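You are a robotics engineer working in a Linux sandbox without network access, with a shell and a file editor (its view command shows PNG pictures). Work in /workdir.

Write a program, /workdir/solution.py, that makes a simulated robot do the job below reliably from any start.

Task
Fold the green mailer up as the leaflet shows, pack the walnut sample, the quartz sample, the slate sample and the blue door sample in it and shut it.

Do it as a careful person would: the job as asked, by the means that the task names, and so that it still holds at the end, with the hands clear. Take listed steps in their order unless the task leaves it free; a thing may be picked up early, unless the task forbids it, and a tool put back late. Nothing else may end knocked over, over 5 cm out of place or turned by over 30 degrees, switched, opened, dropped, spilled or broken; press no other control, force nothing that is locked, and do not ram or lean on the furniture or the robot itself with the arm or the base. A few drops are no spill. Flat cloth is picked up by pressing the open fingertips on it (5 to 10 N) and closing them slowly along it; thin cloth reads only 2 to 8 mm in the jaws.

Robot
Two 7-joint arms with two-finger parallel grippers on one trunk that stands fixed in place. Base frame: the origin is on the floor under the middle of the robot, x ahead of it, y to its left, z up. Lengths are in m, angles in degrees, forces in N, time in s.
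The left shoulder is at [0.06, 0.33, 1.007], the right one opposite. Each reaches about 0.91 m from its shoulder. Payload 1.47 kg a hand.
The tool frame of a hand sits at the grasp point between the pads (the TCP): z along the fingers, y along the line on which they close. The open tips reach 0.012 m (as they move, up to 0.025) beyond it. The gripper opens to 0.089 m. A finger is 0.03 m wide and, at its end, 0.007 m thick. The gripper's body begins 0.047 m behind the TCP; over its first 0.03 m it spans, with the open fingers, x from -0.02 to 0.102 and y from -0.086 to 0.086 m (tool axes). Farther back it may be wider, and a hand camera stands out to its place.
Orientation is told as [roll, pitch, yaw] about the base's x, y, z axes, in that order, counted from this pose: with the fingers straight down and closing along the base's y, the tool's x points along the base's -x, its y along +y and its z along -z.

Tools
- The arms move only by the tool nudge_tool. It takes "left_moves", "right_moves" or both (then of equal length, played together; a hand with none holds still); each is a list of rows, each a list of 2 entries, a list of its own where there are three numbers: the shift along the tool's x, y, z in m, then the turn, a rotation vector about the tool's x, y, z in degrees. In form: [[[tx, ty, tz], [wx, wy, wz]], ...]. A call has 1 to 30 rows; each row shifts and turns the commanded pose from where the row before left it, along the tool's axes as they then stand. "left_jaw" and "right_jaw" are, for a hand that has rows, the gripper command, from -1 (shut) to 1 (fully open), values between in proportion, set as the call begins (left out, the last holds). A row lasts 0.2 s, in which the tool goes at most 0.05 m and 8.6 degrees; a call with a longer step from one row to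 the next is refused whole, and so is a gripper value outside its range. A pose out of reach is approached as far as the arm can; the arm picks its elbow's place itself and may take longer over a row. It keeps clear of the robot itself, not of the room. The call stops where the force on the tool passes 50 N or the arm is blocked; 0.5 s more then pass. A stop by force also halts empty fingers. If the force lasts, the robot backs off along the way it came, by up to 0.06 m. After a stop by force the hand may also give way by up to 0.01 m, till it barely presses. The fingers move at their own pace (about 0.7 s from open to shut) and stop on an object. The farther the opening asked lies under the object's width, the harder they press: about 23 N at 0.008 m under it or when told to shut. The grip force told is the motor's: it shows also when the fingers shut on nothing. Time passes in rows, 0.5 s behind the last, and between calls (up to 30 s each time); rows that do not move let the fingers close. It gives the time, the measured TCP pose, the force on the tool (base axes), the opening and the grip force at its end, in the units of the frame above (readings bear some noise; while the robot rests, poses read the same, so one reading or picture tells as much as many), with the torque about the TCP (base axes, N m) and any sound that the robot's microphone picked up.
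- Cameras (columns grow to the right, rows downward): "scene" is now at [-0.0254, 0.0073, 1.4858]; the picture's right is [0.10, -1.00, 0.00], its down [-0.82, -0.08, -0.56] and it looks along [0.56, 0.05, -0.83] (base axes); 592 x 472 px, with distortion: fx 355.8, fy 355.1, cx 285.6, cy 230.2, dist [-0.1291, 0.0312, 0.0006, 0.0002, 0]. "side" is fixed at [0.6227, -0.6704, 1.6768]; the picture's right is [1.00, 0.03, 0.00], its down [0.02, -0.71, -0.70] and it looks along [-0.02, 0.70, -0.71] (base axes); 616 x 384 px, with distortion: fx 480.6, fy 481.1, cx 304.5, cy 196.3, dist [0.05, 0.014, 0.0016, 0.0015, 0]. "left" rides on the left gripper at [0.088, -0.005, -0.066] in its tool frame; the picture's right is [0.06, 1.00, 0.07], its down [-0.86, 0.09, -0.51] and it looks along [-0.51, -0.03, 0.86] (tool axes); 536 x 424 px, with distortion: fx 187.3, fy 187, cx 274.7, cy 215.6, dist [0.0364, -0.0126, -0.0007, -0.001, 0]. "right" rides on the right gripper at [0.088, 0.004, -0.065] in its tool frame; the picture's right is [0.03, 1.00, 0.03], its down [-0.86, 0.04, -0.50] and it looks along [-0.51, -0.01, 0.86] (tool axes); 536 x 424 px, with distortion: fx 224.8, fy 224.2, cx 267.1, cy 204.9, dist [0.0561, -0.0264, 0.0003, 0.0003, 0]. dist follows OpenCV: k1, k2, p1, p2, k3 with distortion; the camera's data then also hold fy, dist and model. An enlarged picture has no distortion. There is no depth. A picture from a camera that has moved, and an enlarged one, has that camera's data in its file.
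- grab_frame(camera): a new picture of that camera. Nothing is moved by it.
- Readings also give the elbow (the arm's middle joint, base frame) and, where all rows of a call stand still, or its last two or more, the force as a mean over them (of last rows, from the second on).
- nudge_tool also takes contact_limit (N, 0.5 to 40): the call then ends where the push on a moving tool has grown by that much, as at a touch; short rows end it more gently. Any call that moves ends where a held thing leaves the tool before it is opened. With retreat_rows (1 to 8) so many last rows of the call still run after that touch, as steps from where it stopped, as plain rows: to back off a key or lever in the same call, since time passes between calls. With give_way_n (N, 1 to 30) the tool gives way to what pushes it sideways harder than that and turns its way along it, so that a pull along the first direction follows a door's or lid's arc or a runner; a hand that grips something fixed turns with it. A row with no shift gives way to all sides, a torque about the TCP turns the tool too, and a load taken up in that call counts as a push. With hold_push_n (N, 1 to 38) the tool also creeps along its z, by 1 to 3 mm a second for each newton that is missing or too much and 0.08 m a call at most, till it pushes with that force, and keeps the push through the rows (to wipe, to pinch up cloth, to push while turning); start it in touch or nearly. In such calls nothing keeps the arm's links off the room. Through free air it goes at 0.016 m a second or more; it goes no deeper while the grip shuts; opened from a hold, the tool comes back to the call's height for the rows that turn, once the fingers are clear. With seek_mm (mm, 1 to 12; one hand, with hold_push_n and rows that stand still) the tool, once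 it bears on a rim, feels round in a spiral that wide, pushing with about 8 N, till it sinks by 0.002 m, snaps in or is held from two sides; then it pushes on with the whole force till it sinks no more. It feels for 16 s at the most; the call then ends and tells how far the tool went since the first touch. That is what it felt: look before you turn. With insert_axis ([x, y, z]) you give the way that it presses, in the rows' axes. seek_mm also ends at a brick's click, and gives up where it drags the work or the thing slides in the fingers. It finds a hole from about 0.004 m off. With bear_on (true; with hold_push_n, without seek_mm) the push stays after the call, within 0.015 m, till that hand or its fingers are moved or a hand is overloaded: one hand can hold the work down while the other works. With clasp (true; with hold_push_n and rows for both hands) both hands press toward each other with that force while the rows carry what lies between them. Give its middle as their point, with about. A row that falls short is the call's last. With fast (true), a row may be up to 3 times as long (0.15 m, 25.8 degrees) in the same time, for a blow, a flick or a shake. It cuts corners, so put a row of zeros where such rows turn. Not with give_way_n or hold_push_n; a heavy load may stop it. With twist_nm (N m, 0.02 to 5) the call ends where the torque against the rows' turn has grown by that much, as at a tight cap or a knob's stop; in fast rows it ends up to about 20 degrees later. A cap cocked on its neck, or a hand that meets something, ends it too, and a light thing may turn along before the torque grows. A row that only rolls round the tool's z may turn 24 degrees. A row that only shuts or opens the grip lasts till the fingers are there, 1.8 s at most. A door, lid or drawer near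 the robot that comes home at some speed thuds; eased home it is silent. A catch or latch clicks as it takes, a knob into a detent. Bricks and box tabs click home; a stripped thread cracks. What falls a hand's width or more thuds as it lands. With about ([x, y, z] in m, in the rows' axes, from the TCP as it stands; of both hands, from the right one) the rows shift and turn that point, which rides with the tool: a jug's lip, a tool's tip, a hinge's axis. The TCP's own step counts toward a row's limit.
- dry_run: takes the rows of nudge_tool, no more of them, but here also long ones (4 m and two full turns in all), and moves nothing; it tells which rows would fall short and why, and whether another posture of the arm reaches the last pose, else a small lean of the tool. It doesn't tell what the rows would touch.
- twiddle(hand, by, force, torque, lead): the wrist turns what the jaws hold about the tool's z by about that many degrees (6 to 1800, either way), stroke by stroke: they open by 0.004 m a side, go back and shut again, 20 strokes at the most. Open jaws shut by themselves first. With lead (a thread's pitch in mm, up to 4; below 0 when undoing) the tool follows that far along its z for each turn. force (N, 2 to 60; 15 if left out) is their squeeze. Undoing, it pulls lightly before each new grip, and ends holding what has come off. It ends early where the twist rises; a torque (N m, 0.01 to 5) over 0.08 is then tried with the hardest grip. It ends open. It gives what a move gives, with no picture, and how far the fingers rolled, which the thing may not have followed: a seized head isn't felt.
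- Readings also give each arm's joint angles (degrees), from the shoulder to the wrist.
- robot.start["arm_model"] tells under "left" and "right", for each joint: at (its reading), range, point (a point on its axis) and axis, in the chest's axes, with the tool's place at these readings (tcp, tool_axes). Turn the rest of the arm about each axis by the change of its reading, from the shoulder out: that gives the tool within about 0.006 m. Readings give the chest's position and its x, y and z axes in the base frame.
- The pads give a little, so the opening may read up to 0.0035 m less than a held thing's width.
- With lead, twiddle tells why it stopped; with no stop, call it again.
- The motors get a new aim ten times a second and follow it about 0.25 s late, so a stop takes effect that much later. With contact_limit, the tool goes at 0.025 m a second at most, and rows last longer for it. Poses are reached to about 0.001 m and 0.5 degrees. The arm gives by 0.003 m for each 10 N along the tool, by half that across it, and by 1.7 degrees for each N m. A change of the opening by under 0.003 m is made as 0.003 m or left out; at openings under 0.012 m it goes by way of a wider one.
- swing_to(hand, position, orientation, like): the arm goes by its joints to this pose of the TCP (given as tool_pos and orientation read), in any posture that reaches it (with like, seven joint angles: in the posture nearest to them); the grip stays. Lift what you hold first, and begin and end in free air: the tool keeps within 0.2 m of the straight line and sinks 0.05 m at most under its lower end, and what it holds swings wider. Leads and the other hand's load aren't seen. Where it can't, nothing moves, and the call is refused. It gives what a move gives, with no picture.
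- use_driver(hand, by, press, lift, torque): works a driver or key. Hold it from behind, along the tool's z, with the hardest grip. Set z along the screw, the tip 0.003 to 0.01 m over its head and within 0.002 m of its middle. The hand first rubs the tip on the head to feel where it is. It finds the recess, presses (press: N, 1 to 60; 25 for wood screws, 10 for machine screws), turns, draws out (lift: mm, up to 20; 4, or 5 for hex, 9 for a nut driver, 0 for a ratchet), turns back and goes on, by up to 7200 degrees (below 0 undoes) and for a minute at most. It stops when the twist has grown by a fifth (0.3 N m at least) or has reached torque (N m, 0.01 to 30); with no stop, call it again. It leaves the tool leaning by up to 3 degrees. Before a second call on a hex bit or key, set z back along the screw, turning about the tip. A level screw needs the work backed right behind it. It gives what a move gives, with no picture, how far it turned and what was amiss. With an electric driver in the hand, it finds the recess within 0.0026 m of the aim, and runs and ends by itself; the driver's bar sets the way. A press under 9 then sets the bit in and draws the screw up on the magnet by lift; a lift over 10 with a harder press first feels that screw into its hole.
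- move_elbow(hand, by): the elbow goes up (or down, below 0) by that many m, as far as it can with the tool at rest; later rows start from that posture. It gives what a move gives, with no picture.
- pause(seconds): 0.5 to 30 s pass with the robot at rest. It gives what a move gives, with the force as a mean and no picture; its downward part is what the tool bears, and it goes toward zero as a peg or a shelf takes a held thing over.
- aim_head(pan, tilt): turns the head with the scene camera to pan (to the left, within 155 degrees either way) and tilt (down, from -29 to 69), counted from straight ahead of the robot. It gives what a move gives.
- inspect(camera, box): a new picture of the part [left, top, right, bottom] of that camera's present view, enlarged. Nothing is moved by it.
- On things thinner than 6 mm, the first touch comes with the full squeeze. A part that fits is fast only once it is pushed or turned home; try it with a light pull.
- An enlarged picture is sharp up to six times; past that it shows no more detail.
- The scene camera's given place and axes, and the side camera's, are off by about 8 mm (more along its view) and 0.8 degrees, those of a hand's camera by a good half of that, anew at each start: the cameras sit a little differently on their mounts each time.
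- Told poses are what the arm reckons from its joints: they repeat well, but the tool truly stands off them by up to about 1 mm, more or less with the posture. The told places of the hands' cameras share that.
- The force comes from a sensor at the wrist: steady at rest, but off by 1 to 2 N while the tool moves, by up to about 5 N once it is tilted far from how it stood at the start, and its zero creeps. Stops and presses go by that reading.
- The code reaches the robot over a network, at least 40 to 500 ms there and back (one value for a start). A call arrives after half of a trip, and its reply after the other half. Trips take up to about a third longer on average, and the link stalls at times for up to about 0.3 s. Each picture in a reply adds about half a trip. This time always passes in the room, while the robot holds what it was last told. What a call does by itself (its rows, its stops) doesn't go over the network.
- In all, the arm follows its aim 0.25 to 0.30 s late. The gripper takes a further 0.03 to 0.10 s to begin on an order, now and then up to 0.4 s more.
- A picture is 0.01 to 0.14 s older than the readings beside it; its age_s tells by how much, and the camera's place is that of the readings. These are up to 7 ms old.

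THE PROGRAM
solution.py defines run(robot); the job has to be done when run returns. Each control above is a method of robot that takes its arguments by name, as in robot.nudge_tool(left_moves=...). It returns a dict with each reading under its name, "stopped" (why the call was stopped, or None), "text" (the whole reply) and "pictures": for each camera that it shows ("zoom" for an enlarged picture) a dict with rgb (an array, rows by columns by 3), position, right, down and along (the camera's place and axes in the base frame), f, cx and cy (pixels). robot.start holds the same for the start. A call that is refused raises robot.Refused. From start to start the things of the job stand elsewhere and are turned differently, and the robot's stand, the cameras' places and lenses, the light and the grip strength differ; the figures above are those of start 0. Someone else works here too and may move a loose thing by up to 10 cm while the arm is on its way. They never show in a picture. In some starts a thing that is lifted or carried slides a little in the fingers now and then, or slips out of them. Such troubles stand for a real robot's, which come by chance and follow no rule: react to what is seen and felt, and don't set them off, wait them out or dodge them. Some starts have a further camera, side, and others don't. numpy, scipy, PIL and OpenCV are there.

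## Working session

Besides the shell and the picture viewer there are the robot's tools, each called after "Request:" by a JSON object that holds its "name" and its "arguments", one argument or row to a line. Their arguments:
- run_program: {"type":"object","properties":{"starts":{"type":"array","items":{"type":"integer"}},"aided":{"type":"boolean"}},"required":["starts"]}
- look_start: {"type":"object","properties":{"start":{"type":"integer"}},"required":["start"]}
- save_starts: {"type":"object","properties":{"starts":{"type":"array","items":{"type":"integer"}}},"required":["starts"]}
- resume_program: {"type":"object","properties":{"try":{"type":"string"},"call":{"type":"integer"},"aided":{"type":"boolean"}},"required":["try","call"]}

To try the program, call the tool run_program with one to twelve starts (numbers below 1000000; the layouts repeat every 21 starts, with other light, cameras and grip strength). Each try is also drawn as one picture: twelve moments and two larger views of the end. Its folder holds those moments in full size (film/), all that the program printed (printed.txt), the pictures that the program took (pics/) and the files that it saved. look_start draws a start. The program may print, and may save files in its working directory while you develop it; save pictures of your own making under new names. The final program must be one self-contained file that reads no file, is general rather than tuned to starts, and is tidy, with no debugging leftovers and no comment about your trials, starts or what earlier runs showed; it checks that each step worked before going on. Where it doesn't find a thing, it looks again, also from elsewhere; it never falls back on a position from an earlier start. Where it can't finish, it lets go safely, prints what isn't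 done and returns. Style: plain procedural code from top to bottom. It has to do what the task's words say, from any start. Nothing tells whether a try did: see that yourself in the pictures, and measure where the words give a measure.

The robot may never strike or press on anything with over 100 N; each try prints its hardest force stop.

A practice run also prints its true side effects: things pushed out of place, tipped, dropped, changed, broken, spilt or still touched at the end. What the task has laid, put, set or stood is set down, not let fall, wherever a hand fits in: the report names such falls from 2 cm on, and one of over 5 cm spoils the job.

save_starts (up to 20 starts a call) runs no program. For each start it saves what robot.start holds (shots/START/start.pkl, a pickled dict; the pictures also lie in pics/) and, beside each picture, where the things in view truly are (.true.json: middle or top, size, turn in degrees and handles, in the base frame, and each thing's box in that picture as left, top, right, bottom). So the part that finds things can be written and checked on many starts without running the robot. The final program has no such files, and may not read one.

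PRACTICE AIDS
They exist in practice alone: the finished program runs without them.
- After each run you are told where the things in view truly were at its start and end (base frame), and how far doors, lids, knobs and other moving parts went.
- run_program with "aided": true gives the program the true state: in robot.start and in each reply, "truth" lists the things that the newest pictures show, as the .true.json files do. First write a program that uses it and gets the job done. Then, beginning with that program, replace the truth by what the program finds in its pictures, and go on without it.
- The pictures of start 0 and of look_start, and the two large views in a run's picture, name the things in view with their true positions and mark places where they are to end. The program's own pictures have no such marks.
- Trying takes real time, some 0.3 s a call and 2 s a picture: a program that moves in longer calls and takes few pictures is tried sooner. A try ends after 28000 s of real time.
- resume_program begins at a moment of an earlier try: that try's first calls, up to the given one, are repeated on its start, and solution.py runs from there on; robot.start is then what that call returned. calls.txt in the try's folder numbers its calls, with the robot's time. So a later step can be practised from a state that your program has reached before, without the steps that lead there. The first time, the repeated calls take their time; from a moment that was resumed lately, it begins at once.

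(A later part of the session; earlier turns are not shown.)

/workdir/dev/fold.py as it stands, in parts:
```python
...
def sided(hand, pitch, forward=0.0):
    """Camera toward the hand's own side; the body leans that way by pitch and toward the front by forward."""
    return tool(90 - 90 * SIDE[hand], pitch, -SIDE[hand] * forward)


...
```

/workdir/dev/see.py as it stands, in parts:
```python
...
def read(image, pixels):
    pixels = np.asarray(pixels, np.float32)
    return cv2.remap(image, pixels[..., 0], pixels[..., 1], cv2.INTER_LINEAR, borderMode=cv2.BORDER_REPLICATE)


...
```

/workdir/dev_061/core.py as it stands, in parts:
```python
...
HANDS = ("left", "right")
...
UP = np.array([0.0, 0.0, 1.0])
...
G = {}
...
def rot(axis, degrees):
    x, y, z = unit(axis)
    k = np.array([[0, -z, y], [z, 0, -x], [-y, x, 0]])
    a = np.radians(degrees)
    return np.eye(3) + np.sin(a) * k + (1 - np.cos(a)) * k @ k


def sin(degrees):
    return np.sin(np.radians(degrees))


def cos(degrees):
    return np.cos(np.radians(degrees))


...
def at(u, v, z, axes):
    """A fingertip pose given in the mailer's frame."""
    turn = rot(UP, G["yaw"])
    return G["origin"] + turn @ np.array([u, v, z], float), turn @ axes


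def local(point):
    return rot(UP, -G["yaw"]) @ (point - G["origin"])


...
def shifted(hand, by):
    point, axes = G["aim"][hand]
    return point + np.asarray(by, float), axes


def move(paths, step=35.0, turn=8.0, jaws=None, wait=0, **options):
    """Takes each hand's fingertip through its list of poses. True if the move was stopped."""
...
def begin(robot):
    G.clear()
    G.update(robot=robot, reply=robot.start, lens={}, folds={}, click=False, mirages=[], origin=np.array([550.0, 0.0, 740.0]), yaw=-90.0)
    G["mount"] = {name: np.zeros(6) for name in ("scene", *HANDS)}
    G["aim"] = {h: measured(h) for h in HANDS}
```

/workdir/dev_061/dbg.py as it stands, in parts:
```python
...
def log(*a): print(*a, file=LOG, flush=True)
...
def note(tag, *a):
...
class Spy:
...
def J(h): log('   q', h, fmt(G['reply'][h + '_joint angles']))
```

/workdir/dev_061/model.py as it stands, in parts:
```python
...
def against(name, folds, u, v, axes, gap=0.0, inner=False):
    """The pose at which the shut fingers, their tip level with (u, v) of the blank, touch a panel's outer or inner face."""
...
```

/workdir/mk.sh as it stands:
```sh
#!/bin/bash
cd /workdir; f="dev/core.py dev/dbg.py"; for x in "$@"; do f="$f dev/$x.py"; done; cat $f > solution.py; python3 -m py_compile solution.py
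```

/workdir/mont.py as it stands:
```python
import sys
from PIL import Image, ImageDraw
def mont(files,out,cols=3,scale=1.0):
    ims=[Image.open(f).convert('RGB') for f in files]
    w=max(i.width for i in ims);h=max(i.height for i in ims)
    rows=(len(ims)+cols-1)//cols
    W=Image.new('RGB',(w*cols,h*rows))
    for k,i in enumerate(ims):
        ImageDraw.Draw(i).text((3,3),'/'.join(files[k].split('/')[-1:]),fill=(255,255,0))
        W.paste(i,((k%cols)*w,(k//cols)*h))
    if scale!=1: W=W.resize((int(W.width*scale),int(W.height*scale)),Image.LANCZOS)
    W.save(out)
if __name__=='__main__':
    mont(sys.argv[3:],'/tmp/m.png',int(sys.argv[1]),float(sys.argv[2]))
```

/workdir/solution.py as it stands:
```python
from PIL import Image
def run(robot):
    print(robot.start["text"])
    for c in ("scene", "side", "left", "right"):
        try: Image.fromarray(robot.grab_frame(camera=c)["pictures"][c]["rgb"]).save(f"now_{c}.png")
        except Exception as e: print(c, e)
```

Request:
{"name": "resume_program", "arguments": {
  "try": "062_start100",
  "call": 116
}}

```text
start 100: the program ran to its end; ended at 279 s after 4 calls; force stops 1, the hardest at 50 N; side effects: sample mailer is still touched; sample mailer front is still touched; picture: runs/064_start100/film.png
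truly, at the start (base frame, m): green mailer middle [0.553, -0.045, 0.745], turned -48.0 degrees; walnut sample middle [0.505, -0.335, 0.751], turned 152.0 degrees; green mailer inside top [0.556, -0.043, 0.746], turned -48.0 degrees; quartz sample middle [0.369, -0.394, 0.751], turned -100.0 degrees; slate sample middle [0.537, 0.306, 0.751], turned 90.0 degrees; blue door sample middle [0.789, 0.205, 0.751], turned 70.0 degrees; green mailer left inner wall middle [0.425, 0.097, 0.745], turned to -0.0 degrees (shut 90.0, open 0.0); green mailer left wall top middle [0.446, 0.073, 0.745], turned to -0.0 degrees (shut 90.0, open 0.0); green mailer left outer wall middle [0.468, 0.049, 0.745], turned to -0.0 degrees (shut 90.0, open 0.0); green mailer left front ear middle [0.416, -0.011, 0.745], turned to -0.0 degrees (shut 90.0, open 0.0); green mailer front wall middle [0.494, -0.099, 0.745], turned to 0.0 degrees (shut 90.0, open 0.0); green mailer left back ear middle [0.533, 0.095, 0.745], turned to 0.0 degrees (shut 90.0, open 0.0); green mailer right front ear middle [0.573, -0.185, 0.745], turned to -0.0 degrees (shut 90.0, open 0.0); green mailer left lid wing middle [0.599, 0.142, 0.745], turned to 0.0 degrees (shut 90.0, open 0.0); green mailer right outer wall middle [0.639, -0.14, 0.745], turned to -0.0 degrees (shut 90.0, open 0.0); green mailer back wall middle [0.613, 0.009, 0.745], turned to -0.0 degrees (shut 90.0, open 0.0)
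truly, at the end (base frame, m): green mailer middle [0.43, 0.004, 0.745], turned -102.0 degrees; walnut sample middle [0.618, -0.336, 0.751], turned 154.0 degrees; green mailer inside top [0.434, 0.003, 0.746], turned -102.0 degrees; quartz sample middle [0.369, -0.394, 0.751], turned -100.0 degrees; slate sample middle [0.627, 0.305, 0.751], turned 90.0 degrees; blue door sample middle [0.789, 0.205, 0.751], turned 70.0 degrees; green mailer front wall middle [0.4, 0.01, 0.765], turned to 134.8 degrees (shut 90.0, open 0.0); green mailer back wall middle [0.498, -0.01, 0.768], turned to 53.9 degrees (shut 90.0, open 0.0); green mailer left front ear middle [0.422, 0.125, 0.765], turned to -2.1 degrees (shut 90.0, open 0.0); green mailer left outer wall middle [0.456, 0.129, 0.745], turned to 0.1 degrees (shut 90.0, open 0.0); green mailer lid middle [0.543, -0.019, 0.832], turned to 0.7 degrees (shut 90.0, open 0.0); green mailer left back ear middle [0.52, 0.105, 0.767], turned to 0.6 degrees (shut 90.0, open 0.0); green mailer right front ear middle [0.375, -0.105, 0.765], turned to -2.1 degrees (shut 90.0, open 0.0); green mailer right outer wall middle [0.405, -0.121, 0.745], turned to 0.2 degrees (shut 90.0, open 0.0); green mailer right back ear middle [0.473, -0.125, 0.767], turned to 0.6 degrees (shut 90.0, open 0.0); green mailer left wall top middle [0.462, 0.16, 0.745], turned to 0.6 degrees (shut 90.0, open 0.0)
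truly, parts that move: green mailer left inner wall turns from 90 (shut) to 0 (open) degrees: -0 at the start, -0 to 0.6 on the way, 0.6 at the end; green mailer left wall top turns from 90 (shut) to 0 (open) degrees: -0 at the start, -0 to 0.6 on the way, 0.6 at the end; green mailer left outer wall turns from 90 (shut) to 0 (open) degrees: -0 at the start, -0.1 to 0.1 on the way, 0.1 at the end; green mailer left front ear turns from 90 (shut) to 0 (open) degrees: -0 at the start, -2.4 to -0 on the way, -2.1 at the end; green mailer front wall turns from 90 (shut) to 0 (open) degrees: 0 at the start, -2.3 to 135.1 on the way, 134.8 at the end; green mailer left back ear turns from 90 (shut) to 0 (open) degrees: 0 at the start, 0 to 0.6 on the way, 0.6 at the end; green mailer right front ear turns from 90 (shut) to 0 (open) degrees: -0 at the start, -2.4 to 1.3 on the way, -2.1 at the end; green mailer left lid wing turns from 90 (shut) to 0 (open) degrees: 0 at the start, 0 to 0 on the way, -0 at the end
time_s: 275.8
left_tool_pos: [0.4056, 0.0425, 0.8005]
left_orientation: [9.8, -14.2, -98.8]
left_ft_force: [-0.7, 0.8, 3.4]
left_moment: [-0.01, 0.0, 0.0]
left_width: 0.0
left_grasp_force: 18.7
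left_joint angles: [-89.3, -12.5, 131.7, 142.6, 51.1, 19.3, 79.5]
left_elbow: [0.0979, 0.2321, 1.2859]
right_tool_pos: [0.4401, 0.0072, 0.7742]
right_orientation: [-0.8, -25.2, 81.3]
right_ft_force: [-0.3, -0.3, 0.3]
right_moment: [0.02, -0.03, -0.01]
right_width: 0.0
right_grasp_force: 21.7
right_joint angles: [2.3, 24.6, 37.3, 135.4, 24.5, 6.9, 109.6]
right_elbow: [0.2191, -0.292, 1.256]
left joints allow a turn about the tool's z of: [270.0, -110.0]
chest position: [-0.0, -0.0001, 1.0069]
chest axes: [[1.0, 0.0, 0.0], [0.0, 1.0, 0.0001], [0.0, -0.0001, 1.0]]
head pan, tilt: [-0.1, 49.9]
stops so far: 1, the hardest at 50 N
stopped in row 10 (right hand): the force on the tool passed its limit at 50 N (the readings are from after the stop); the commanded pose is now the measured one
```

```bash
cd /workdir && cat lg; sed -n '/== fold the front/,/== fold the back/p' runs/063_start100/log.txt | cut -c1-220; python3 mont.py 2 1.0 runs/064_start100/now_*.png; echo; grep -H -A1 " F150 " runs/05[6-9]*/log.txt | cut -c6-170 | sed 's/.log.txt//' | paste - - - | sed 's/  */ /g' | cut -c1-260
```

```text
#!/bin/bash
# lg RUN_startK [from-pattern] [width]
cd /workdir; d=$(ls -d runs/*$1 | tail -1); echo $d; sed -n "/${2:-.}/,/${4:-DONE}/p" $d/log.txt | sed 's/np.float64//g; s/; the commanded pose is now the measured one//' | cut -c1-${3:-230}
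== fold the front wall 106 257.4
#113 hold r -15.3,15.7,9.1 e -4.8,4.2,11.7 F -1.7,-0.3,20.2 B=55 |-0.1,0.8,0.9,-0.2
   q right 2,25,38,136,24,6,110
#114 below l -30.5,-115.5,-40.2 e -0.5,-0.6,0.4 F 0.3,0.0,-1.0 r -15.3,15.6,9.0 e -4.7,4.1,11.6 F 0.1,-2.4,23.4 B=55 |-0.1,0.8,0.9,-0.2
   q left -75,-22,134,160,3,-8,116
#115 F75 l -30.7,-79.1,35.6 e -0.7,-2.7,-0.8 F 0.6,-2.8,-3.0 r -15.3,15.7,9.0 e -4.7,4.2,11.6 F -0.2,-1.9,23.0 B=55 F=72 |-0.3,0.8,0.9,-0.2
#117 F150 l -29.3,-17.8,29.1 e 0.7,-1.4,4.1 F -0.1,-6.0,9.9 r -15.4,16.0,9.0 e -4.8,4.5,11.6 F -0.5,-1.5,22.5 B=55 F=147 Lfe=-28 Rfe=-28 |-0.2,1.0,0.9,-0.2
   q left -90,-14,132,142,54,20,76
#121 locate 0.93 424,5,743 -99.6 F:85 B:56 Lfe=-13 Rfe=-13 |-0.3,-0.5,0.9,-0.0
== fold the back wall 121 295.6

058_start12:#133 F150 l -28.9,-18.0,29.3 e 1.1,-1.6,4.4 F 0.6,-5.3,8.3 r -14.7,16.7,8.9 e -4.4,4.5,13.6 F -0.3,-0.9,22.1 B=54 F=145 Lfe=-24 Rfe=-24 |-1.3,2.1	058_start12- q left 33,16,2,136,28,13,97	
058_start14:#143 F150 l 15.2,16.1,8.7 e 3.5,5.6,11.8 F 0.1,-1.4,20.9 r 28.1,-17.7,28.3 e -1.9,-1.3,3.3 F 0.8,-6.6,9.9 B=54 F=147 Lfe=-28 Rfe=-28 |1.0,1.0,0.1	058_start14- q right -94,-15,139,140,52,18,83	
058_start15:#156 F150 l 15.6,16.6,9.1 e 4.1,3.6,11.5 F -0.2,-1.1,22.0 r 28.3,-17.8,28.9 e -1.7,-1.3,3.9 F 0.1,-5.3,9.2 B=55 F=147 Lfe=-28 Rfe=-28 |-0.5,1.7,0	058_start15- q right -101,-14,147,141,53,17,78	
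058_start16:#133 F150 l -29.1,-17.1,28.7 e 0.9,-0.7,3.7 F -0.0,-5.9,9.6 r -15.0,17.1,8.9 e -4.8,4.3,12.3 F -1.1,0.1,21.7 B=54 F=147 Lfe=-28 Rfe=-28 |0.1,0.8,	058_start16- q left -100,-13,143,143,54,17,77	
058_start4:#125 F150 l -28.5,-17.9,29.6 e 1.5,-1.4,4.6 F 0.7,-7.0,7.7 r -15.3,16.9,8.9 e -4.5,4.2,11.9 F 0.1,0.4,21.7 B=56 F=147 Lfe=-28 Rfe=-28 |-1.4,0.6,0.	058_start4- q left -116,-23,153,126,48,25,77	
058_start5:#117 F150 l 15.2,16.7,9.1 e 3.0,4.2,12.2 F 0.9,-0.4,20.9 r 29.5,-17.7,27.8 e -0.5,-1.2,2.9 F -0.0,-5.9,11.5 B=54 F=147 Lfe=-29 Rfe=-29 |0.5,1.1,0.	058_start5- q right -18,13,53,147,-18,10,135	
058_start6:#135 F150 l 15.6,16.9,8.7 e 2.8,5.7,13.1 F -0.2,-1.6,21.4 r 28.3,-17.4,29.3 e -1.7,-0.9,4.4 F -0.2,-6.1,8.4 B=55 F=146 Lfe=-25 Rfe=-25 |1.2,1.3,-0	058_start6- q right -102,-19,144,134,49,19,89	
058_start8:#166 F150 l -28.4,-17.2,29.2 e 1.6,-0.7,4.3 F 0.0,-5.8,8.8 r -16.2,15.9,9.0 e -4.5,4.3,12.3 F 0.4,-0.4,22.6 B=55 F=146 Lfe=-28 Rfe=-28 |-1.3,1.8,0	058_start8- q left -113,-18,153,136,52,20,72	
058_start9:#126 F150 l 14.8,16.5,9.0 e 4.0,5.1,11.6 F 0.5,-0.3,22.7 r 28.6,-17.3,29.6 e -1.4,-0.8,4.6 F -0.8,-6.8,8.2 B=54 F=147 Lfe=-28 Rfe=-28 |0.8,0.7,1.2	058_start9- q right -106,-19,150,135,51,18,82	
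059_start17:#160 F150 l 15.4,15.9,8.9 e 3.9,4.5,12.7 F -0.9,-1.4,21.8 r 29.0,-17.2,29.4 e -1.0,-0.8,4.5 F -0.4,-5.5,9.0 B=55 F=146 Lfe=-28 Rfe=-28 |1.0,1.5,0	059_start17- q right -113,-15,152,139,50,18,76	
059_start18:#166 F150 l 14.7,16.8,8.8 e 5.3,4.0,12.2 F -0.3,-1.1,20.8 r 28.8,-18.1,27.4 e -1.2,-1.6,2.4 F -0.8,-6.8,10.1 B=54 F=148 Lfe=-32 Rfe=-32 |0.3,-0.1	059_start18- q right -19,13,52,147,-5,10,116	
059_start19:#158 F150 l 15.1,16.3,8.8 e 3.7,4.4,12.6 F -0.4,-1.0,21.3 r 28.9,-17.1,29.0 e -1.1,-0.6,4.0 F -0.9,-6.7,10.1 B=54 F=147 Lfe=-28 Rfe=-28 |0.6,1.9,	059_start19- q right -102,-15,147,140,54,18,75	
059_start20:#135 F150 l -28.6,-17.1,30.1 e 1.4,-0.7,5.2 F 0.2,-6.5,8.5 r -16.1,16.0,8.9 e -4.5,5.2,11.9 F -0.7,-0.2,22.6 B=55 F=147 Lfe=-28 Rfe=-28 |-1.0,0.7	059_start20- q left 27,17,12,134,18,15,100	
059_start21:#142 F150 l 15.7,17.2,8.8 e 3.2,4.6,13.1 F -1.0,-0.8,22.0 r 28.6,-17.3,30.4 e -1.4,-0.8,5.5 F 1.1,-5.7,7.9 B=54 F=146 Lfe=-27 Rfe=-27 |1.5,-0.1,-	059_start21- q right 17,20,19,131,7,14,109	
059_start22:#135 F150 l 15.6,16.6,8.8 e 5.0,4.6,11.9 F -0.2,0.1,21.5 r 28.6,-17.2,29.5 e -1.4,-0.8,4.5 F 0.5,-5.0,9.1 B=54 F=146 Lfe=-27 Rfe=-27 |-0.7,1.2,-0	059_start22- q right -29,38,62,129,-52,27,147	
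059_start23:#117 F150 l 15.1,16.7,8.7 e 3.2,4.6,11.2 F 0.5,-1.8,22.3 r 28.3,-17.1,27.9 e -1.7,-0.6,2.9 F 1.5,-5.8,11.5 B=54 F=148 Lfe=-31 Rfe=-31 |0.2,1.0,-0	059_start23- q right -88,-12,136,145,48,14,93	
059_start27:#135 F150 l 15.5,16.7,8.9 e 3.7,5.7,12.7 F -0.1,1.0,20.7 r 28.8,-17.8,29.3 e -1.2,-1.4,4.3 F 0.5,-6.0,8.8 B=54 F=147 Lfe=-28 Rfe=-28 |0.3,1.2,-0.	059_start27- q right -100,-19,142,135,49,19,91	
059_start33:#133 F150 l -28.2,-17.1,30.4 e 1.8,-0.6,5.5 F 1.5,-5.2,7.7 r -15.5,15.9,8.7 e -3.6,5.5,14.0 F 0.4,-2.1,22.1 B=54 F=146 Lfe=-26 Rfe=-26 |-0.3,0.4,	059_start33- q left 30,17,5,136,25,13,98	
```

View /tmp/m.png

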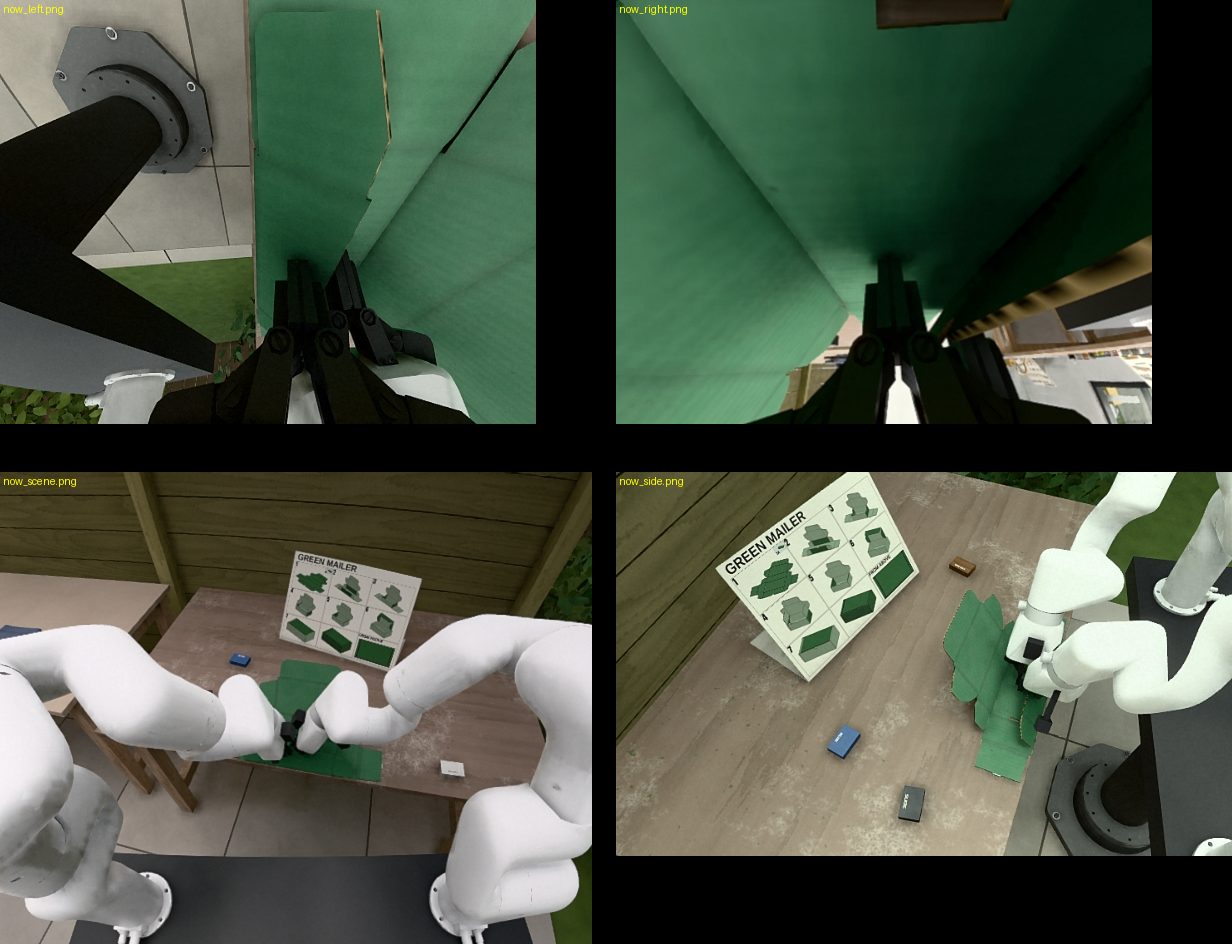

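```bash
cd /workdir && ./mk.sh model see prep fold main && cat >> solution.py <<'E'

from PIL import Image
def run(robot):
    begin(Spy(robot, 115))
    G["origin"] = np.array([423.6, 5.0, 743.0]); G["yaw"] = -98.8
    note("start", *HANDS); J("left"); J("right")
    hand, s = "left", -1
    def outside(angle):
        axes = sided(hand, np.interp(angle, [90, 120], [0, 14]), np.interp(angle, [90, 130], [20, 10]))
        return against("front", {"front": angle}, s * 30, -95.4, axes @ rot(UP, np.interp(angle, [90, 130], [-25 * s, 0])))
    for a in (90, 97, 105, 112, 120, 127, 135, 142, 150):
        st = move({hand: outside(a)}, step=10)
        note(f"o{a}", *HANDS); J("left"); J("right")
        if a in (105, 120, 135, 150) or st:
            for c, box in (("scene", [220, 190, 380, 318]), ("side", [330, 90, 522, 250])):
                Image.fromarray(robot.inspect(camera=c, box=box)["pictures"]["zoom"]["rgb"]).save(f"z{a}_{c}.png")
        if st: break
E
```

```text
(no output)
```

Request:
{"name": "resume_program", "arguments": {
  "try": "062_start100",
  "call": 115,
  "aided": true
}}

```text
start 100: the program ran to its end; ended at 290 s after 17 calls; force stops 0; side effects: sample mailer is still touched; sample mailer front is still touched; picture: runs/065_start100/film.png
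truly, at the start (base frame, m): green mailer middle [0.553, -0.045, 0.745], turned -48.0 degrees; walnut sample middle [0.505, -0.335, 0.751], turned 152.0 degrees; green mailer inside top [0.556, -0.043, 0.746], turned -48.0 degrees; quartz sample middle [0.369, -0.394, 0.751], turned -100.0 degrees; slate sample middle [0.537, 0.306, 0.751], turned 90.0 degrees; blue door sample middle [0.789, 0.205, 0.751], turned 70.0 degrees; green mailer left inner wall middle [0.425, 0.097, 0.745], turned to -0.0 degrees (shut 90.0, open 0.0); green mailer left wall top middle [0.446, 0.073, 0.745], turned to -0.0 degrees (shut 90.0, open 0.0); green mailer left outer wall middle [0.468, 0.049, 0.745], turned to -0.0 degrees (shut 90.0, open 0.0); green mailer left front ear middle [0.416, -0.011, 0.745], turned to -0.0 degrees (shut 90.0, open 0.0); green mailer front wall middle [0.494, -0.099, 0.745], turned to 0.0 degrees (shut 90.0, open 0.0); green mailer left back ear middle [0.533, 0.095, 0.745], turned to 0.0 degrees (shut 90.0, open 0.0); green mailer right front ear middle [0.573, -0.185, 0.745], turned to -0.0 degrees (shut 90.0, open 0.0); green mailer left lid wing middle [0.599, 0.142, 0.745], turned to 0.0 degrees (shut 90.0, open 0.0); green mailer right outer wall middle [0.639, -0.14, 0.745], turned to -0.0 degrees (shut 90.0, open 0.0); green mailer back wall middle [0.613, 0.009, 0.745], turned to -0.0 degrees (shut 90.0, open 0.0)
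truly, at the end (base frame, m): green mailer middle [0.423, 0.005, 0.745], turned -99.0 degrees; walnut sample middle [0.618, -0.336, 0.751], turned 154.0 degrees; green mailer inside top [0.427, 0.005, 0.746], turned -99.0 degrees; quartz sample middle [0.369, -0.394, 0.751], turned -100.0 degrees; slate sample middle [0.627, 0.305, 0.751], turned 90.0 degrees; blue door sample middle [0.789, 0.205, 0.751], turned 70.0 degrees; green mailer front wall middle [0.396, 0.01, 0.761], turned to 145.7 degrees (shut 90.0, open 0.0); green mailer back wall middle [0.491, -0.006, 0.769], turned to 55.1 degrees (shut 90.0, open 0.0); green mailer left front ear middle [0.409, 0.125, 0.768], turned to -25.3 degrees (shut 90.0, open 0.0); green mailer left outer wall middle [0.444, 0.131, 0.745], turned to 0.0 degrees (shut 90.0, open 0.0); green mailer lid middle [0.535, -0.013, 0.834], turned to 0.9 degrees (shut 90.0, open 0.0); green mailer left back ear middle [0.509, 0.11, 0.768], turned to 0.6 degrees (shut 90.0, open 0.0); green mailer right front ear middle [0.371, -0.103, 0.768], turned to -25.3 degrees (shut 90.0, open 0.0); green mailer right back ear middle [0.47, -0.121, 0.768], turned to 0.6 degrees (shut 90.0, open 0.0); green mailer right outer wall middle [0.402, -0.12, 0.745], turned to 0.0 degrees (shut 90.0, open 0.0); green mailer left wall top middle [0.45, 0.163, 0.745], turned to 0.6 degrees (shut 90.0, open 0.0)
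truly, parts that move: green mailer left inner wall turns from 90 (shut) to 0 (open) degrees: -0 at the start, -0 to 0.6 on the way, 0.6 at the end; green mailer left wall top turns from 90 (shut) to 0 (open) degrees: -0 at the start, -0 to 0.6 on the way, 0.6 at the end; green mailer left outer wall turns from 90 (shut) to 0 (open) degrees: -0 at the start, -0.1 to 0.1 on the way, 0 at the end; green mailer left front ear turns from 90 (shut) to 0 (open) degrees: -0 at the start, -25.3 to -0 on the way, -25.3 at the end; green mailer front wall turns from 90 (shut) to 0 (open) degrees: 0 at the start, -2.3 to 145.7 on the way, 145.7 at the end; green mailer left back ear turns from 90 (shut) to 0 (open) degrees: 0 at the start, 0 to 0.6 on the way, 0.6 at the end; green mailer right front ear turns from 90 (shut) to 0 (open) degrees: -0 at the start, -25.3 to 1.3 on the way, -25.3 at the end; green mailer left lid wing turns from 90 (shut) to 0 (open) degrees: 0 at the start, 0 to 0 on the way, -0 at the end
```

```bash
cd /workdir && cut -c1-200 runs/065_start100/log.txt; python3 mont.py 4 0.6 runs/065_start100/z*_scene.png runs/065_start100/z*_side.png
```

```text
#115 start l -30.9,-79.6,34.6 e 0.0,0.0,0.0 F 0.0,-3.9,-1.9 r -15.1,16.0,8.4 e 0.0,0.0,0.0 F 1.1,-1.4,21.1 B=55 F=72 |-0.1,-0.6,0.5,-0.6
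   q left -40,-14,92,156,1,9,109
   q right 2,25,38,135,24,7,110
#116 o90 l -30.4,-64.0,45.6 e -0.4,0.1,0.1 F -1.2,-3.3,-1.8 r -15.2,16.0,8.4 e -0.1,0.1,0.0 F 1.1,-1.6,20.6 B=55 F=89 |-0.1,-0.6,0.5,-0.6
   q left -40,-14,91,154,1,11,107
   q right 2,25,38,135,24,7,110
#117 o97 l -29.4,-56.2,47.7 e 0.6,0.6,1.2 F 1.1,-3.3,-1.6 r -15.1,16.1,8.3 e -0.0,0.1,-0.1 F 1.3,-1.7,21.4 B=55 F=97 |-0.1,-0.6,0.5,-0.6
   q left -44,-10,92,154,2,10,108
   q right 2,25,38,135,24,7,110
#118 o105 l -29.3,-48.3,47.6 e 0.7,1.0,1.1 F -0.0,-2.5,0.6 r -15.1,16.1,8.5 e -0.1,0.1,0.0 F 1.1,-1.2,21.1 B=55 F=105 |-0.3,-0.7,0.5,-0.6
   q left -56,-5,100,153,5,9,107
   q right 2,25,38,135,24,7,110
#119 o112 l -28.9,-41.3,47.4 e 1.1,1.6,1.9 F -0.1,-3.1,1.5 r -15.1,16.1,8.5 e -0.1,0.1,0.0 F 1.1,-1.7,21.1 B=55 F=113 |-0.3,-0.5,0.5,-0.6
   q left -72,-4,117,152,20,9,98
   q right 2,25,38,135,24,7,110
#120 o120 l -29.1,-34.8,46.1 e 0.9,2.1,2.2 F -0.4,-2.2,1.8 r -15.1,16.1,8.5 e -0.1,0.1,0.0 F 1.3,-1.6,21.2 B=55 F=120 |-0.3,-0.5,0.5,-0.6
   q left -84,-6,128,149,41,12,83
   q right 2,25,38,135,24,7,110
#121 o127 l -28.8,-28.8,43.5 e 1.2,1.9,2.5 F -0.5,-1.9,2.3 r -15.2,16.0,8.5 e -0.2,0.1,0.0 F 0.9,-1.7,20.7 B=55 F=127 |-0.3,-0.5,0.5,-0.6
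   q left -86,-8,129,146,44,16,83
   q right 2,25,38,135,24,7,110
#122 o135 l -28.7,-23.9,39.7 e 1.3,1.3,2.3 F 1.0,-2.5,1.8 r -15.2,16.0,8.5 e -0.2,0.1,0.0 F 1.0,-1.5,20.9 B=55 F=134 |-0.3,-0.5,0.5,-0.6
   q left -87,-10,130,144,47,18,83
   q right 2,25,38,135,24,7,110
#123 o142 l -28.7,-20.7,36.6 e 1.3,0.2,2.8 F 0.6,-5.2,5.6 r -15.3,16.2,8.5 e -0.2,0.2,0.0 F 0.9,-1.4,20.8 B=55 F=139 Lfe=-7 Rfe=-7 |-0.4,-0.3,0.5,-0.7
   q left -88,-12,131,143,49,19,81
   q right 2,25,38,135,24,7,110
#124 o150 l -28.9,-17.7,32.7 e 1.1,-1.2,3.7 F -0.3,-9.7,10.5 r -15.3,16.2,8.5 e -0.2,0.2,0.0 F 0.6,-1.1,20.3 B=55 F=144 Lfe=-18 Rfe=-18 |-0.4,-0.3,0.5,-0.7
   q left -90,-13,132,142,52,19,79
   q right 2,25,38,135,24,7,110
```

View /tmp/m.png

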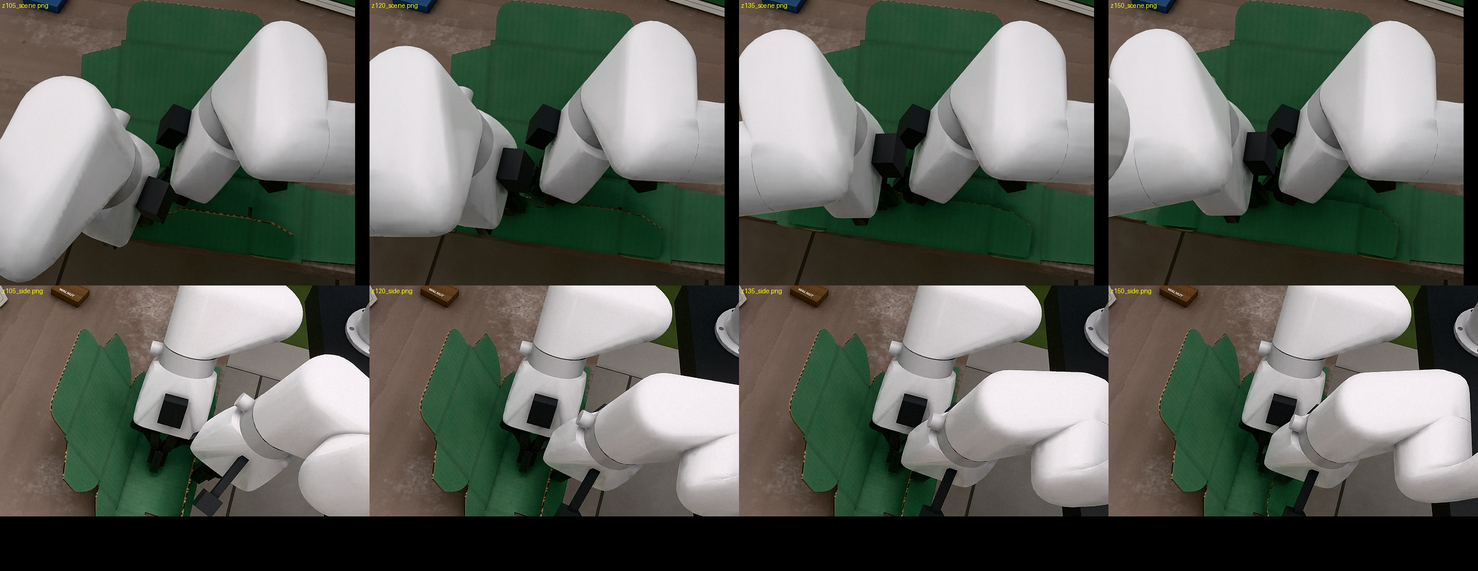

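```bash
cd /workdir && ./mk.sh model see prep fold main && cat >> solution.py <<'E'

def run(robot):
    begin(Spy(robot, 115))
    G["origin"] = np.array([423.6, 5.0, 743.0]); G["yaw"] = -98.9
    hand, s = "left", -1
    skew = rot(UP, -25 * s)
    lifter = sided(hand, 0, 20) @ skew
    def below(angle, depth, gap):
        edge = np.array([s * 30, -51.4 - 57 * cos(angle), 57 * sin(angle)])
        return at(*(edge + lifter @ skew.T @ [0, s * (18 + gap), depth]), lifter)
    G["aim"][hand] = below(75, 14, -2)
    note("start", *HANDS); J("left"); J("right")
    def outside(angle):
        axes = sided(hand, np.interp(angle, [90, 120], [0, 14]), np.interp(angle, [90, 130], [20, 10]))
        return against("front", {"front": angle}, s * 30, -95.4, axes @ rot(UP, np.interp(angle, [90, 130], [-25 * s, 0])))
    for a in (90, 105, 120, 135, 142, 150): log(a, local(outside(a)[0]))
    st = move({hand: [outside(a) for a in (90, 105, 120, 135, 142, 150)]}, step=10)
    note(f"o", *HANDS); J("left"); J("right"); log(G["reply"]["time_s"])
E
```

```text
(no output)
```

Request:
{"name": "resume_program", "arguments": {
  "try": "062_start100",
  "call": 115,
  "aided": true
}}

```text
start 100: the program ran to its end; ended at 276 s after 1 calls; force stops 1, the hardest at 50 N; side effects: sample mailer is still touched; sample mailer front is still touched; picture: runs/066_start100/film.png
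truly, at the start (base frame, m): green mailer middle [0.553, -0.045, 0.745], turned -48.0 degrees; walnut sample middle [0.505, -0.335, 0.751], turned 152.0 degrees; green mailer inside top [0.556, -0.043, 0.746], turned -48.0 degrees; quartz sample middle [0.369, -0.394, 0.751], turned -100.0 degrees; slate sample middle [0.537, 0.306, 0.751], turned 90.0 degrees; blue door sample middle [0.789, 0.205, 0.751], turned 70.0 degrees; green mailer left inner wall middle [0.425, 0.097, 0.745], turned to -0.0 degrees (shut 90.0, open 0.0); green mailer left wall top middle [0.446, 0.073, 0.745], turned to -0.0 degrees (shut 90.0, open 0.0); green mailer left outer wall middle [0.468, 0.049, 0.745], turned to -0.0 degrees (shut 90.0, open 0.0); green mailer left front ear middle [0.416, -0.011, 0.745], turned to -0.0 degrees (shut 90.0, open 0.0); green mailer front wall middle [0.494, -0.099, 0.745], turned to 0.0 degrees (shut 90.0, open 0.0); green mailer left back ear middle [0.533, 0.095, 0.745], turned to 0.0 degrees (shut 90.0, open 0.0); green mailer right front ear middle [0.573, -0.185, 0.745], turned to -0.0 degrees (shut 90.0, open 0.0); green mailer left lid wing middle [0.599, 0.142, 0.745], turned to 0.0 degrees (shut 90.0, open 0.0); green mailer right outer wall middle [0.639, -0.14, 0.745], turned to -0.0 degrees (shut 90.0, open 0.0); green mailer back wall middle [0.613, 0.009, 0.745], turned to -0.0 degrees (shut 90.0, open 0.0)
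truly, at the end (base frame, m): green mailer middle [0.43, 0.004, 0.745], turned -102.0 degrees; walnut sample middle [0.618, -0.336, 0.751], turned 154.0 degrees; green mailer inside top [0.434, 0.003, 0.746], turned -102.0 degrees; quartz sample middle [0.369, -0.394, 0.751], turned -100.0 degrees; slate sample middle [0.627, 0.305, 0.751], turned 90.0 degrees; blue door sample middle [0.789, 0.205, 0.751], turned 70.0 degrees; green mailer front wall middle [0.4, 0.01, 0.765], turned to 134.8 degrees (shut 90.0, open 0.0); green mailer back wall middle [0.498, -0.01, 0.768], turned to 53.9 degrees (shut 90.0, open 0.0); green mailer left front ear middle [0.422, 0.125, 0.765], turned to -2.2 degrees (shut 90.0, open 0.0); green mailer left outer wall middle [0.456, 0.129, 0.745], turned to 0.1 degrees (shut 90.0, open 0.0); green mailer lid middle [0.543, -0.019, 0.832], turned to 0.7 degrees (shut 90.0, open 0.0); green mailer left back ear middle [0.52, 0.105, 0.767], turned to 0.6 degrees (shut 90.0, open 0.0); green mailer right front ear middle [0.375, -0.105, 0.765], turned to -2.2 degrees (shut 90.0, open 0.0); green mailer right outer wall middle [0.405, -0.121, 0.745], turned to 0.2 degrees (shut 90.0, open 0.0); green mailer right back ear middle [0.473, -0.125, 0.767], turned to 0.6 degrees (shut 90.0, open 0.0); green mailer left wall top middle [0.462, 0.16, 0.745], turned to 0.6 degrees (shut 90.0, open 0.0)
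truly, parts that move: green mailer left inner wall turns from 90 (shut) to 0 (open) degrees: -0 at the start, -0 to -0 on the way, -0 at the end; green mailer left wall top turns from 90 (shut) to 0 (open) degrees: -0 at the start, -0 to 0.6 on the way, 0.6 at the end; green mailer left outer wall turns from 90 (shut) to 0 (open) degrees: -0 at the start, -0 to 0.1 on the way, 0.1 at the end; green mailer left front ear turns from 90 (shut) to 0 (open) degrees: -0 at the start, -2.4 to -0 on the way, -2.2 at the end; green mailer front wall turns from 90 (shut) to 0 (open) degrees: 0 at the start, 0 to 135.1 on the way, 134.8 at the end; green mailer left back ear turns from 90 (shut) to 0 (open) degrees: 0 at the start, 0 to 0.6 on the way, 0.6 at the end; green mailer right front ear turns from 90 (shut) to 0 (open) degrees: -0 at the start, -2.4 to 1.3 on the way, -2.2 at the end; green mailer left lid wing turns from 90 (shut) to 0 (open) degrees: 0 at the start, 0 to 0 on the way, -0 at the end
```

```bash
cd /workdir && cut -c1-200 runs/066_start100/log.txt
```

```text
#115 start l -30.7,-79.7,34.6 e -0.7,-3.3,-1.8 F 0.0,-3.9,-1.9 r -15.1,15.9,8.4 e 0.0,0.0,0.0 F 1.1,-1.4,21.1 B=55 F=72 |-0.1,-0.6,0.5,-0.5
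   q left -40,-14,92,156,1,9,109
   q right 2,25,38,135,24,7,110
90 [-30.  -64.   45.5]
105 [-30.  -49.3  46.5]
120 [-30.  -36.9  43.9]
135 [-30.  -25.1  37.4]
142 [-30.  -20.8  33.8]
150 [-30.  -16.4  29. ]
   [116 nudge_tool] stopped in row 10 (right hand): the force on the tool passed its limit at 50 N (the readings are from after the stop); the commanded pose is now the measured one
#116 o l -28.3,-19.4,34.1 e 0.0,0.0,0.0 F -0.7,-0.8,3.4 r -15.1,16.2,9.0 e 0.0,0.0,0.0 F 0.3,-0.2,0.3 B=54 F=135 Lfe=-2 Rfe=-2 |0.3,6.9,0.5,-2.6
   q left -89,-12,132,143,51,19,80
   q right 2,25,37,135,24,7,110
275.8
```

```bash
cd /workdir && cp solution.py /tmp/base115.py && sed -i 's/st = move({hand: \[outside(a) for a in (90, 105, 120, 135, 142, 150)\]}, step=10)/st = move({hand: [outside(a) for a in (90, 105, 120, 135)]}, step=10)/' solution.py && tail -3 solution.py
```

```text
    for a in (90, 105, 120, 135, 142, 150): log(a, local(outside(a)[0]))
    st = move({hand: [outside(a) for a in (90, 105, 120, 135)]}, step=10)
    note(f"o", *HANDS); J("left"); J("right"); log(G["reply"]["time_s"])
```

Request:
{"name": "resume_program", "arguments": {
  "try": "062_start100",
  "call": 115,
  "aided": true
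}}

```text
start 100: the program ran to its end; ended at 275 s after 1 calls; force stops 0; side effects: sample mailer is still touched; sample mailer front is still touched; picture: runs/067_start100/film.png
truly, at the start (base frame, m): green mailer middle [0.553, -0.045, 0.745], turned -48.0 degrees; walnut sample middle [0.505, -0.335, 0.751], turned 152.0 degrees; green mailer inside top [0.556, -0.043, 0.746], turned -48.0 degrees; quartz sample middle [0.369, -0.394, 0.751], turned -100.0 degrees; slate sample middle [0.537, 0.306, 0.751], turned 90.0 degrees; blue door sample middle [0.789, 0.205, 0.751], turned 70.0 degrees; green mailer left inner wall middle [0.425, 0.097, 0.745], turned to -0.0 degrees (shut 90.0, open 0.0); green mailer left wall top middle [0.446, 0.073, 0.745], turned to -0.0 degrees (shut 90.0, open 0.0); green mailer left outer wall middle [0.468, 0.049, 0.745], turned to -0.0 degrees (shut 90.0, open 0.0); green mailer left front ear middle [0.416, -0.011, 0.745], turned to -0.0 degrees (shut 90.0, open 0.0); green mailer front wall middle [0.494, -0.099, 0.745], turned to 0.0 degrees (shut 90.0, open 0.0); green mailer left back ear middle [0.533, 0.095, 0.745], turned to 0.0 degrees (shut 90.0, open 0.0); green mailer right front ear middle [0.573, -0.185, 0.745], turned to -0.0 degrees (shut 90.0, open 0.0); green mailer left lid wing middle [0.599, 0.142, 0.745], turned to 0.0 degrees (shut 90.0, open 0.0); green mailer right outer wall middle [0.639, -0.14, 0.745], turned to -0.0 degrees (shut 90.0, open 0.0); green mailer back wall middle [0.613, 0.009, 0.745], turned to -0.0 degrees (shut 90.0, open 0.0)
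truly, at the end (base frame, m): green mailer middle [0.423, 0.005, 0.745], turned -99.0 degrees; walnut sample middle [0.618, -0.336, 0.751], turned 154.0 degrees; green mailer inside top [0.427, 0.005, 0.746], turned -99.0 degrees; quartz sample middle [0.369, -0.394, 0.751], turned -100.0 degrees; slate sample middle [0.627, 0.305, 0.751], turned 90.0 degrees; blue door sample middle [0.789, 0.205, 0.751], turned 70.0 degrees; green mailer front wall middle [0.392, 0.011, 0.766], turned to 132.9 degrees (shut 90.0, open 0.0); green mailer back wall middle [0.491, -0.006, 0.769], turned to 55.1 degrees (shut 90.0, open 0.0); green mailer left front ear middle [0.41, 0.127, 0.765], turned to -0.2 degrees (shut 90.0, open 0.0); green mailer lid middle [0.534, -0.013, 0.834], turned to 0.9 degrees (shut 90.0, open 0.0); green mailer left outer wall middle [0.444, 0.131, 0.745], turned to 0.1 degrees (shut 90.0, open 0.0); green mailer left back ear middle [0.509, 0.11, 0.768], turned to 0.6 degrees (shut 90.0, open 0.0); green mailer right front ear middle [0.372, -0.105, 0.765], turned to 0.1 degrees (shut 90.0, open 0.0); green mailer right back ear middle [0.47, -0.121, 0.768], turned to 0.6 degrees (shut 90.0, open 0.0); green mailer right outer wall middle [0.402, -0.12, 0.745], turned to -0.0 degrees (shut 90.0, open 0.0); green mailer left wall top middle [0.449, 0.163, 0.745], turned to 0.6 degrees (shut 90.0, open 0.0)
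truly, parts that move: green mailer left inner wall turns from 90 (shut) to 0 (open) degrees: -0 at the start, -0 to -0 on the way, -0 at the end; green mailer left wall top turns from 90 (shut) to 0 (open) degrees: -0 at the start, -0 to 0.6 on the way, 0.6 at the end; green mailer left outer wall turns from 90 (shut) to 0 (open) degrees: -0 at the start, -0 to 0.1 on the way, 0.1 at the end; green mailer left front ear turns from 90 (shut) to 0 (open) degrees: -0 at the start, -0.2 to -0 on the way, -0.2 at the end; green mailer front wall turns from 90 (shut) to 0 (open) degrees: 0 at the start, 0 to 132.9 on the way, 132.9 at the end; green mailer left back ear turns from 90 (shut) to 0 (open) degrees: 0 at the start, 0 to 0.6 on the way, 0.6 at the end; green mailer right front ear turns from 90 (shut) to 0 (open) degrees: -0 at the start, -0 to 1.3 on the way, 0.1 at the end; green mailer left lid wing turns from 90 (shut) to 0 (open) degrees: 0 at the start, 0 to 0 on the way, -0 at the end
```

```bash
cd /workdir && tail -5 runs/067_start100/log.txt | cut -c1-200
```

```text
150 [-30.  -16.4  29. ]
#116 o l -29.0,-26.8,37.8 e 1.0,-1.6,0.4 F 1.1,-3.7,1.8 r -15.2,16.0,8.5 e -0.1,0.1,0.0 F 1.0,-1.6,20.8 B=55 F=133 |-0.3,-0.7,0.5,-0.5
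   q left -88,-10,130,144,48,18,82
   q right 2,25,38,135,24,7,110
275.2
```

```bash
cd /workdir && cp /tmp/base115.py solution.py && python3 - <<'E'
s=open('/workdir/solution.py').read()
s=s.replace('''    st = move({hand: [outside(a) for a in (90, 105, 120, 135, 142, 150)]}, step=10)
''','''    st = move({hand: [outside(a) for a in (90, 105, 120, 135)]}, step=10)
    st = move({hand: [outside(a) for a in (142, 150)]}, step=2)
    note("150", *HANDS)
    move({hand: shifted(hand, [0, 0, -4])}, step=3, wait=20)
''')
open('/workdir/solution.py','w').write(s)
E
```

```text
(no output)
```

Request:
{"name": "resume_program", "arguments": {
  "try": "062_start100",
  "call": 115,
  "aided": true
}}

```text
start 100: the program ran to its end; ended at 283 s after 3 calls; force stops 0; side effects: sample mailer is still touched; sample mailer front is still touched; picture: runs/068_start100/film.png
truly, at the start (base frame, m): green mailer middle [0.553, -0.045, 0.745], turned -48.0 degrees; walnut sample middle [0.505, -0.335, 0.751], turned 152.0 degrees; green mailer inside top [0.556, -0.043, 0.746], turned -48.0 degrees; quartz sample middle [0.369, -0.394, 0.751], turned -100.0 degrees; slate sample middle [0.537, 0.306, 0.751], turned 90.0 degrees; blue door sample middle [0.789, 0.205, 0.751], turned 70.0 degrees; green mailer left inner wall middle [0.425, 0.097, 0.745], turned to -0.0 degrees (shut 90.0, open 0.0); green mailer left wall top middle [0.446, 0.073, 0.745], turned to -0.0 degrees (shut 90.0, open 0.0); green mailer left outer wall middle [0.468, 0.049, 0.745], turned to -0.0 degrees (shut 90.0, open 0.0); green mailer left front ear middle [0.416, -0.011, 0.745], turned to -0.0 degrees (shut 90.0, open 0.0); green mailer front wall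 middle [0.494, -0.099, 0.745], turned to 0.0 degrees (shut 90.0, open 0.0); green mailer left back ear middle [0.533, 0.095, 0.745], turned to 0.0 degrees (shut 90.0, open 0.0); green mailer right front ear middle [0.573, -0.185, 0.745], turned to -0.0 degrees (shut 90.0, open 0.0); green mailer left lid wing middle [0.599, 0.142, 0.745], turned to 0.0 degrees (shut 90.0, open 0.0); green mailer right outer wall middle [0.639, -0.14, 0.745], turned to -0.0 degrees (shut 90.0, open 0.0); green mailer back wall middle [0.613, 0.009, 0.745], turned to -0.0 degrees (shut 90.0, open 0.0)
truly, at the end (base frame, m): green mailer middle [0.423, 0.005, 0.745], turned -99.0 degrees; walnut sample middle [0.618, -0.336, 0.751], turned 154.0 degrees; green mailer inside top [0.427, 0.005, 0.746], turned -99.0 degrees; quartz sample middle [0.369, -0.394, 0.751], turned -100.0 degrees; slate sample middle [0.627, 0.305, 0.751], turned 90.0 degrees; blue door sample middle [0.789, 0.205, 0.751], turned 70.0 degrees; green mailer front wall middle [0.397, 0.01, 0.76], turned to 147.6 degrees (shut 90.0, open 0.0); green mailer back wall middle [0.491, -0.006, 0.769], turned to 55.1 degrees (shut 90.0, open 0.0); green mailer left front ear middle [0.408, 0.124, 0.769], turned to -30.6 degrees (shut 90.0, open 0.0); green mailer left outer wall middle [0.444, 0.131, 0.745], turned to 0.1 degrees (shut 90.0, open 0.0); green mailer lid middle [0.535, -0.013, 0.834], turned to 0.9 degrees (shut 90.0, open 0.0); green mailer left back ear middle [0.509, 0.11, 0.768], turned to 0.6 degrees (shut 90.0, open 0.0); green mailer right front ear middle [0.371, -0.102, 0.769], turned to -30.6 degrees (shut 90.0, open 0.0); green mailer right back ear middle [0.47, -0.121, 0.768], turned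 to 0.6 degrees (shut 90.0, open 0.0); green mailer right outer wall middle [0.402, -0.12, 0.745], turned to 0.0 degrees (shut 90.0, open 0.0); green mailer left wall top middle [0.45, 0.163, 0.745], turned to 0.6 degrees (shut 90.0, open 0.0)
truly, parts that move: green mailer left inner wall turns from 90 (shut) to 0 (open) degrees: -0 at the start, -0 to -0 on the way, -0 at the end; green mailer left wall top turns from 90 (shut) to 0 (open) degrees: -0 at the start, -0 to 0.6 on the way, 0.6 at the end; green mailer left outer wall turns from 90 (shut) to 0 (open) degrees: -0 at the start, -0 to 0.1 on the way, 0.1 at the end; green mailer left front ear turns from 90 (shut) to 0 (open) degrees: -0 at the start, -30.6 to -0 on the way, -30.6 at the end; green mailer front wall turns from 90 (shut) to 0 (open) degrees: 0 at the start, 0 to 147.6 on the way, 147.6 at the end; green mailer left back ear turns from 90 (shut) to 0 (open) degrees: 0 at the start, 0 to 0.6 on the way, 0.6 at the end; green mailer right front ear turns from 90 (shut) to 0 (open) degrees: -0 at the start, -30.6 to 1.3 on the way, -30.6 at the end; green mailer left lid wing turns from 90 (shut) to 0 (open) degrees: 0 at the start, 0 to 0 on the way, -0 at the end
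```

```bash
cd /workdir && tail -6 runs/068_start100/log.txt | cut -c1-200
```

```text
150 [-30.  -16.4  29. ]
#117 150 l -28.9,-20.2,30.7 e 1.1,-3.7,1.7 F 0.4,-9.4,8.5 r -15.2,16.1,8.5 e -0.1,0.1,0.0 F 1.1,-1.3,21.1 B=55 F=144 Lfe=-18 Rfe=-18 |-0.3,-0.5,0.5,-0.5
#118 o l -28.9,-18.2,28.3 e 1.1,-1.8,3.3 F -0.5,-6.9,9.9 r -15.2,16.2,8.5 e -0.1,0.2,0.0 F 0.9,-1.2,20.8 B=55 F=148 Lfe=-30 Rfe=-30 |-0.4,-0.3,0.5,-0.6
   q left -91,-14,133,142,54,19,77
   q right 2,25,38,135,24,7,110
282.9
```

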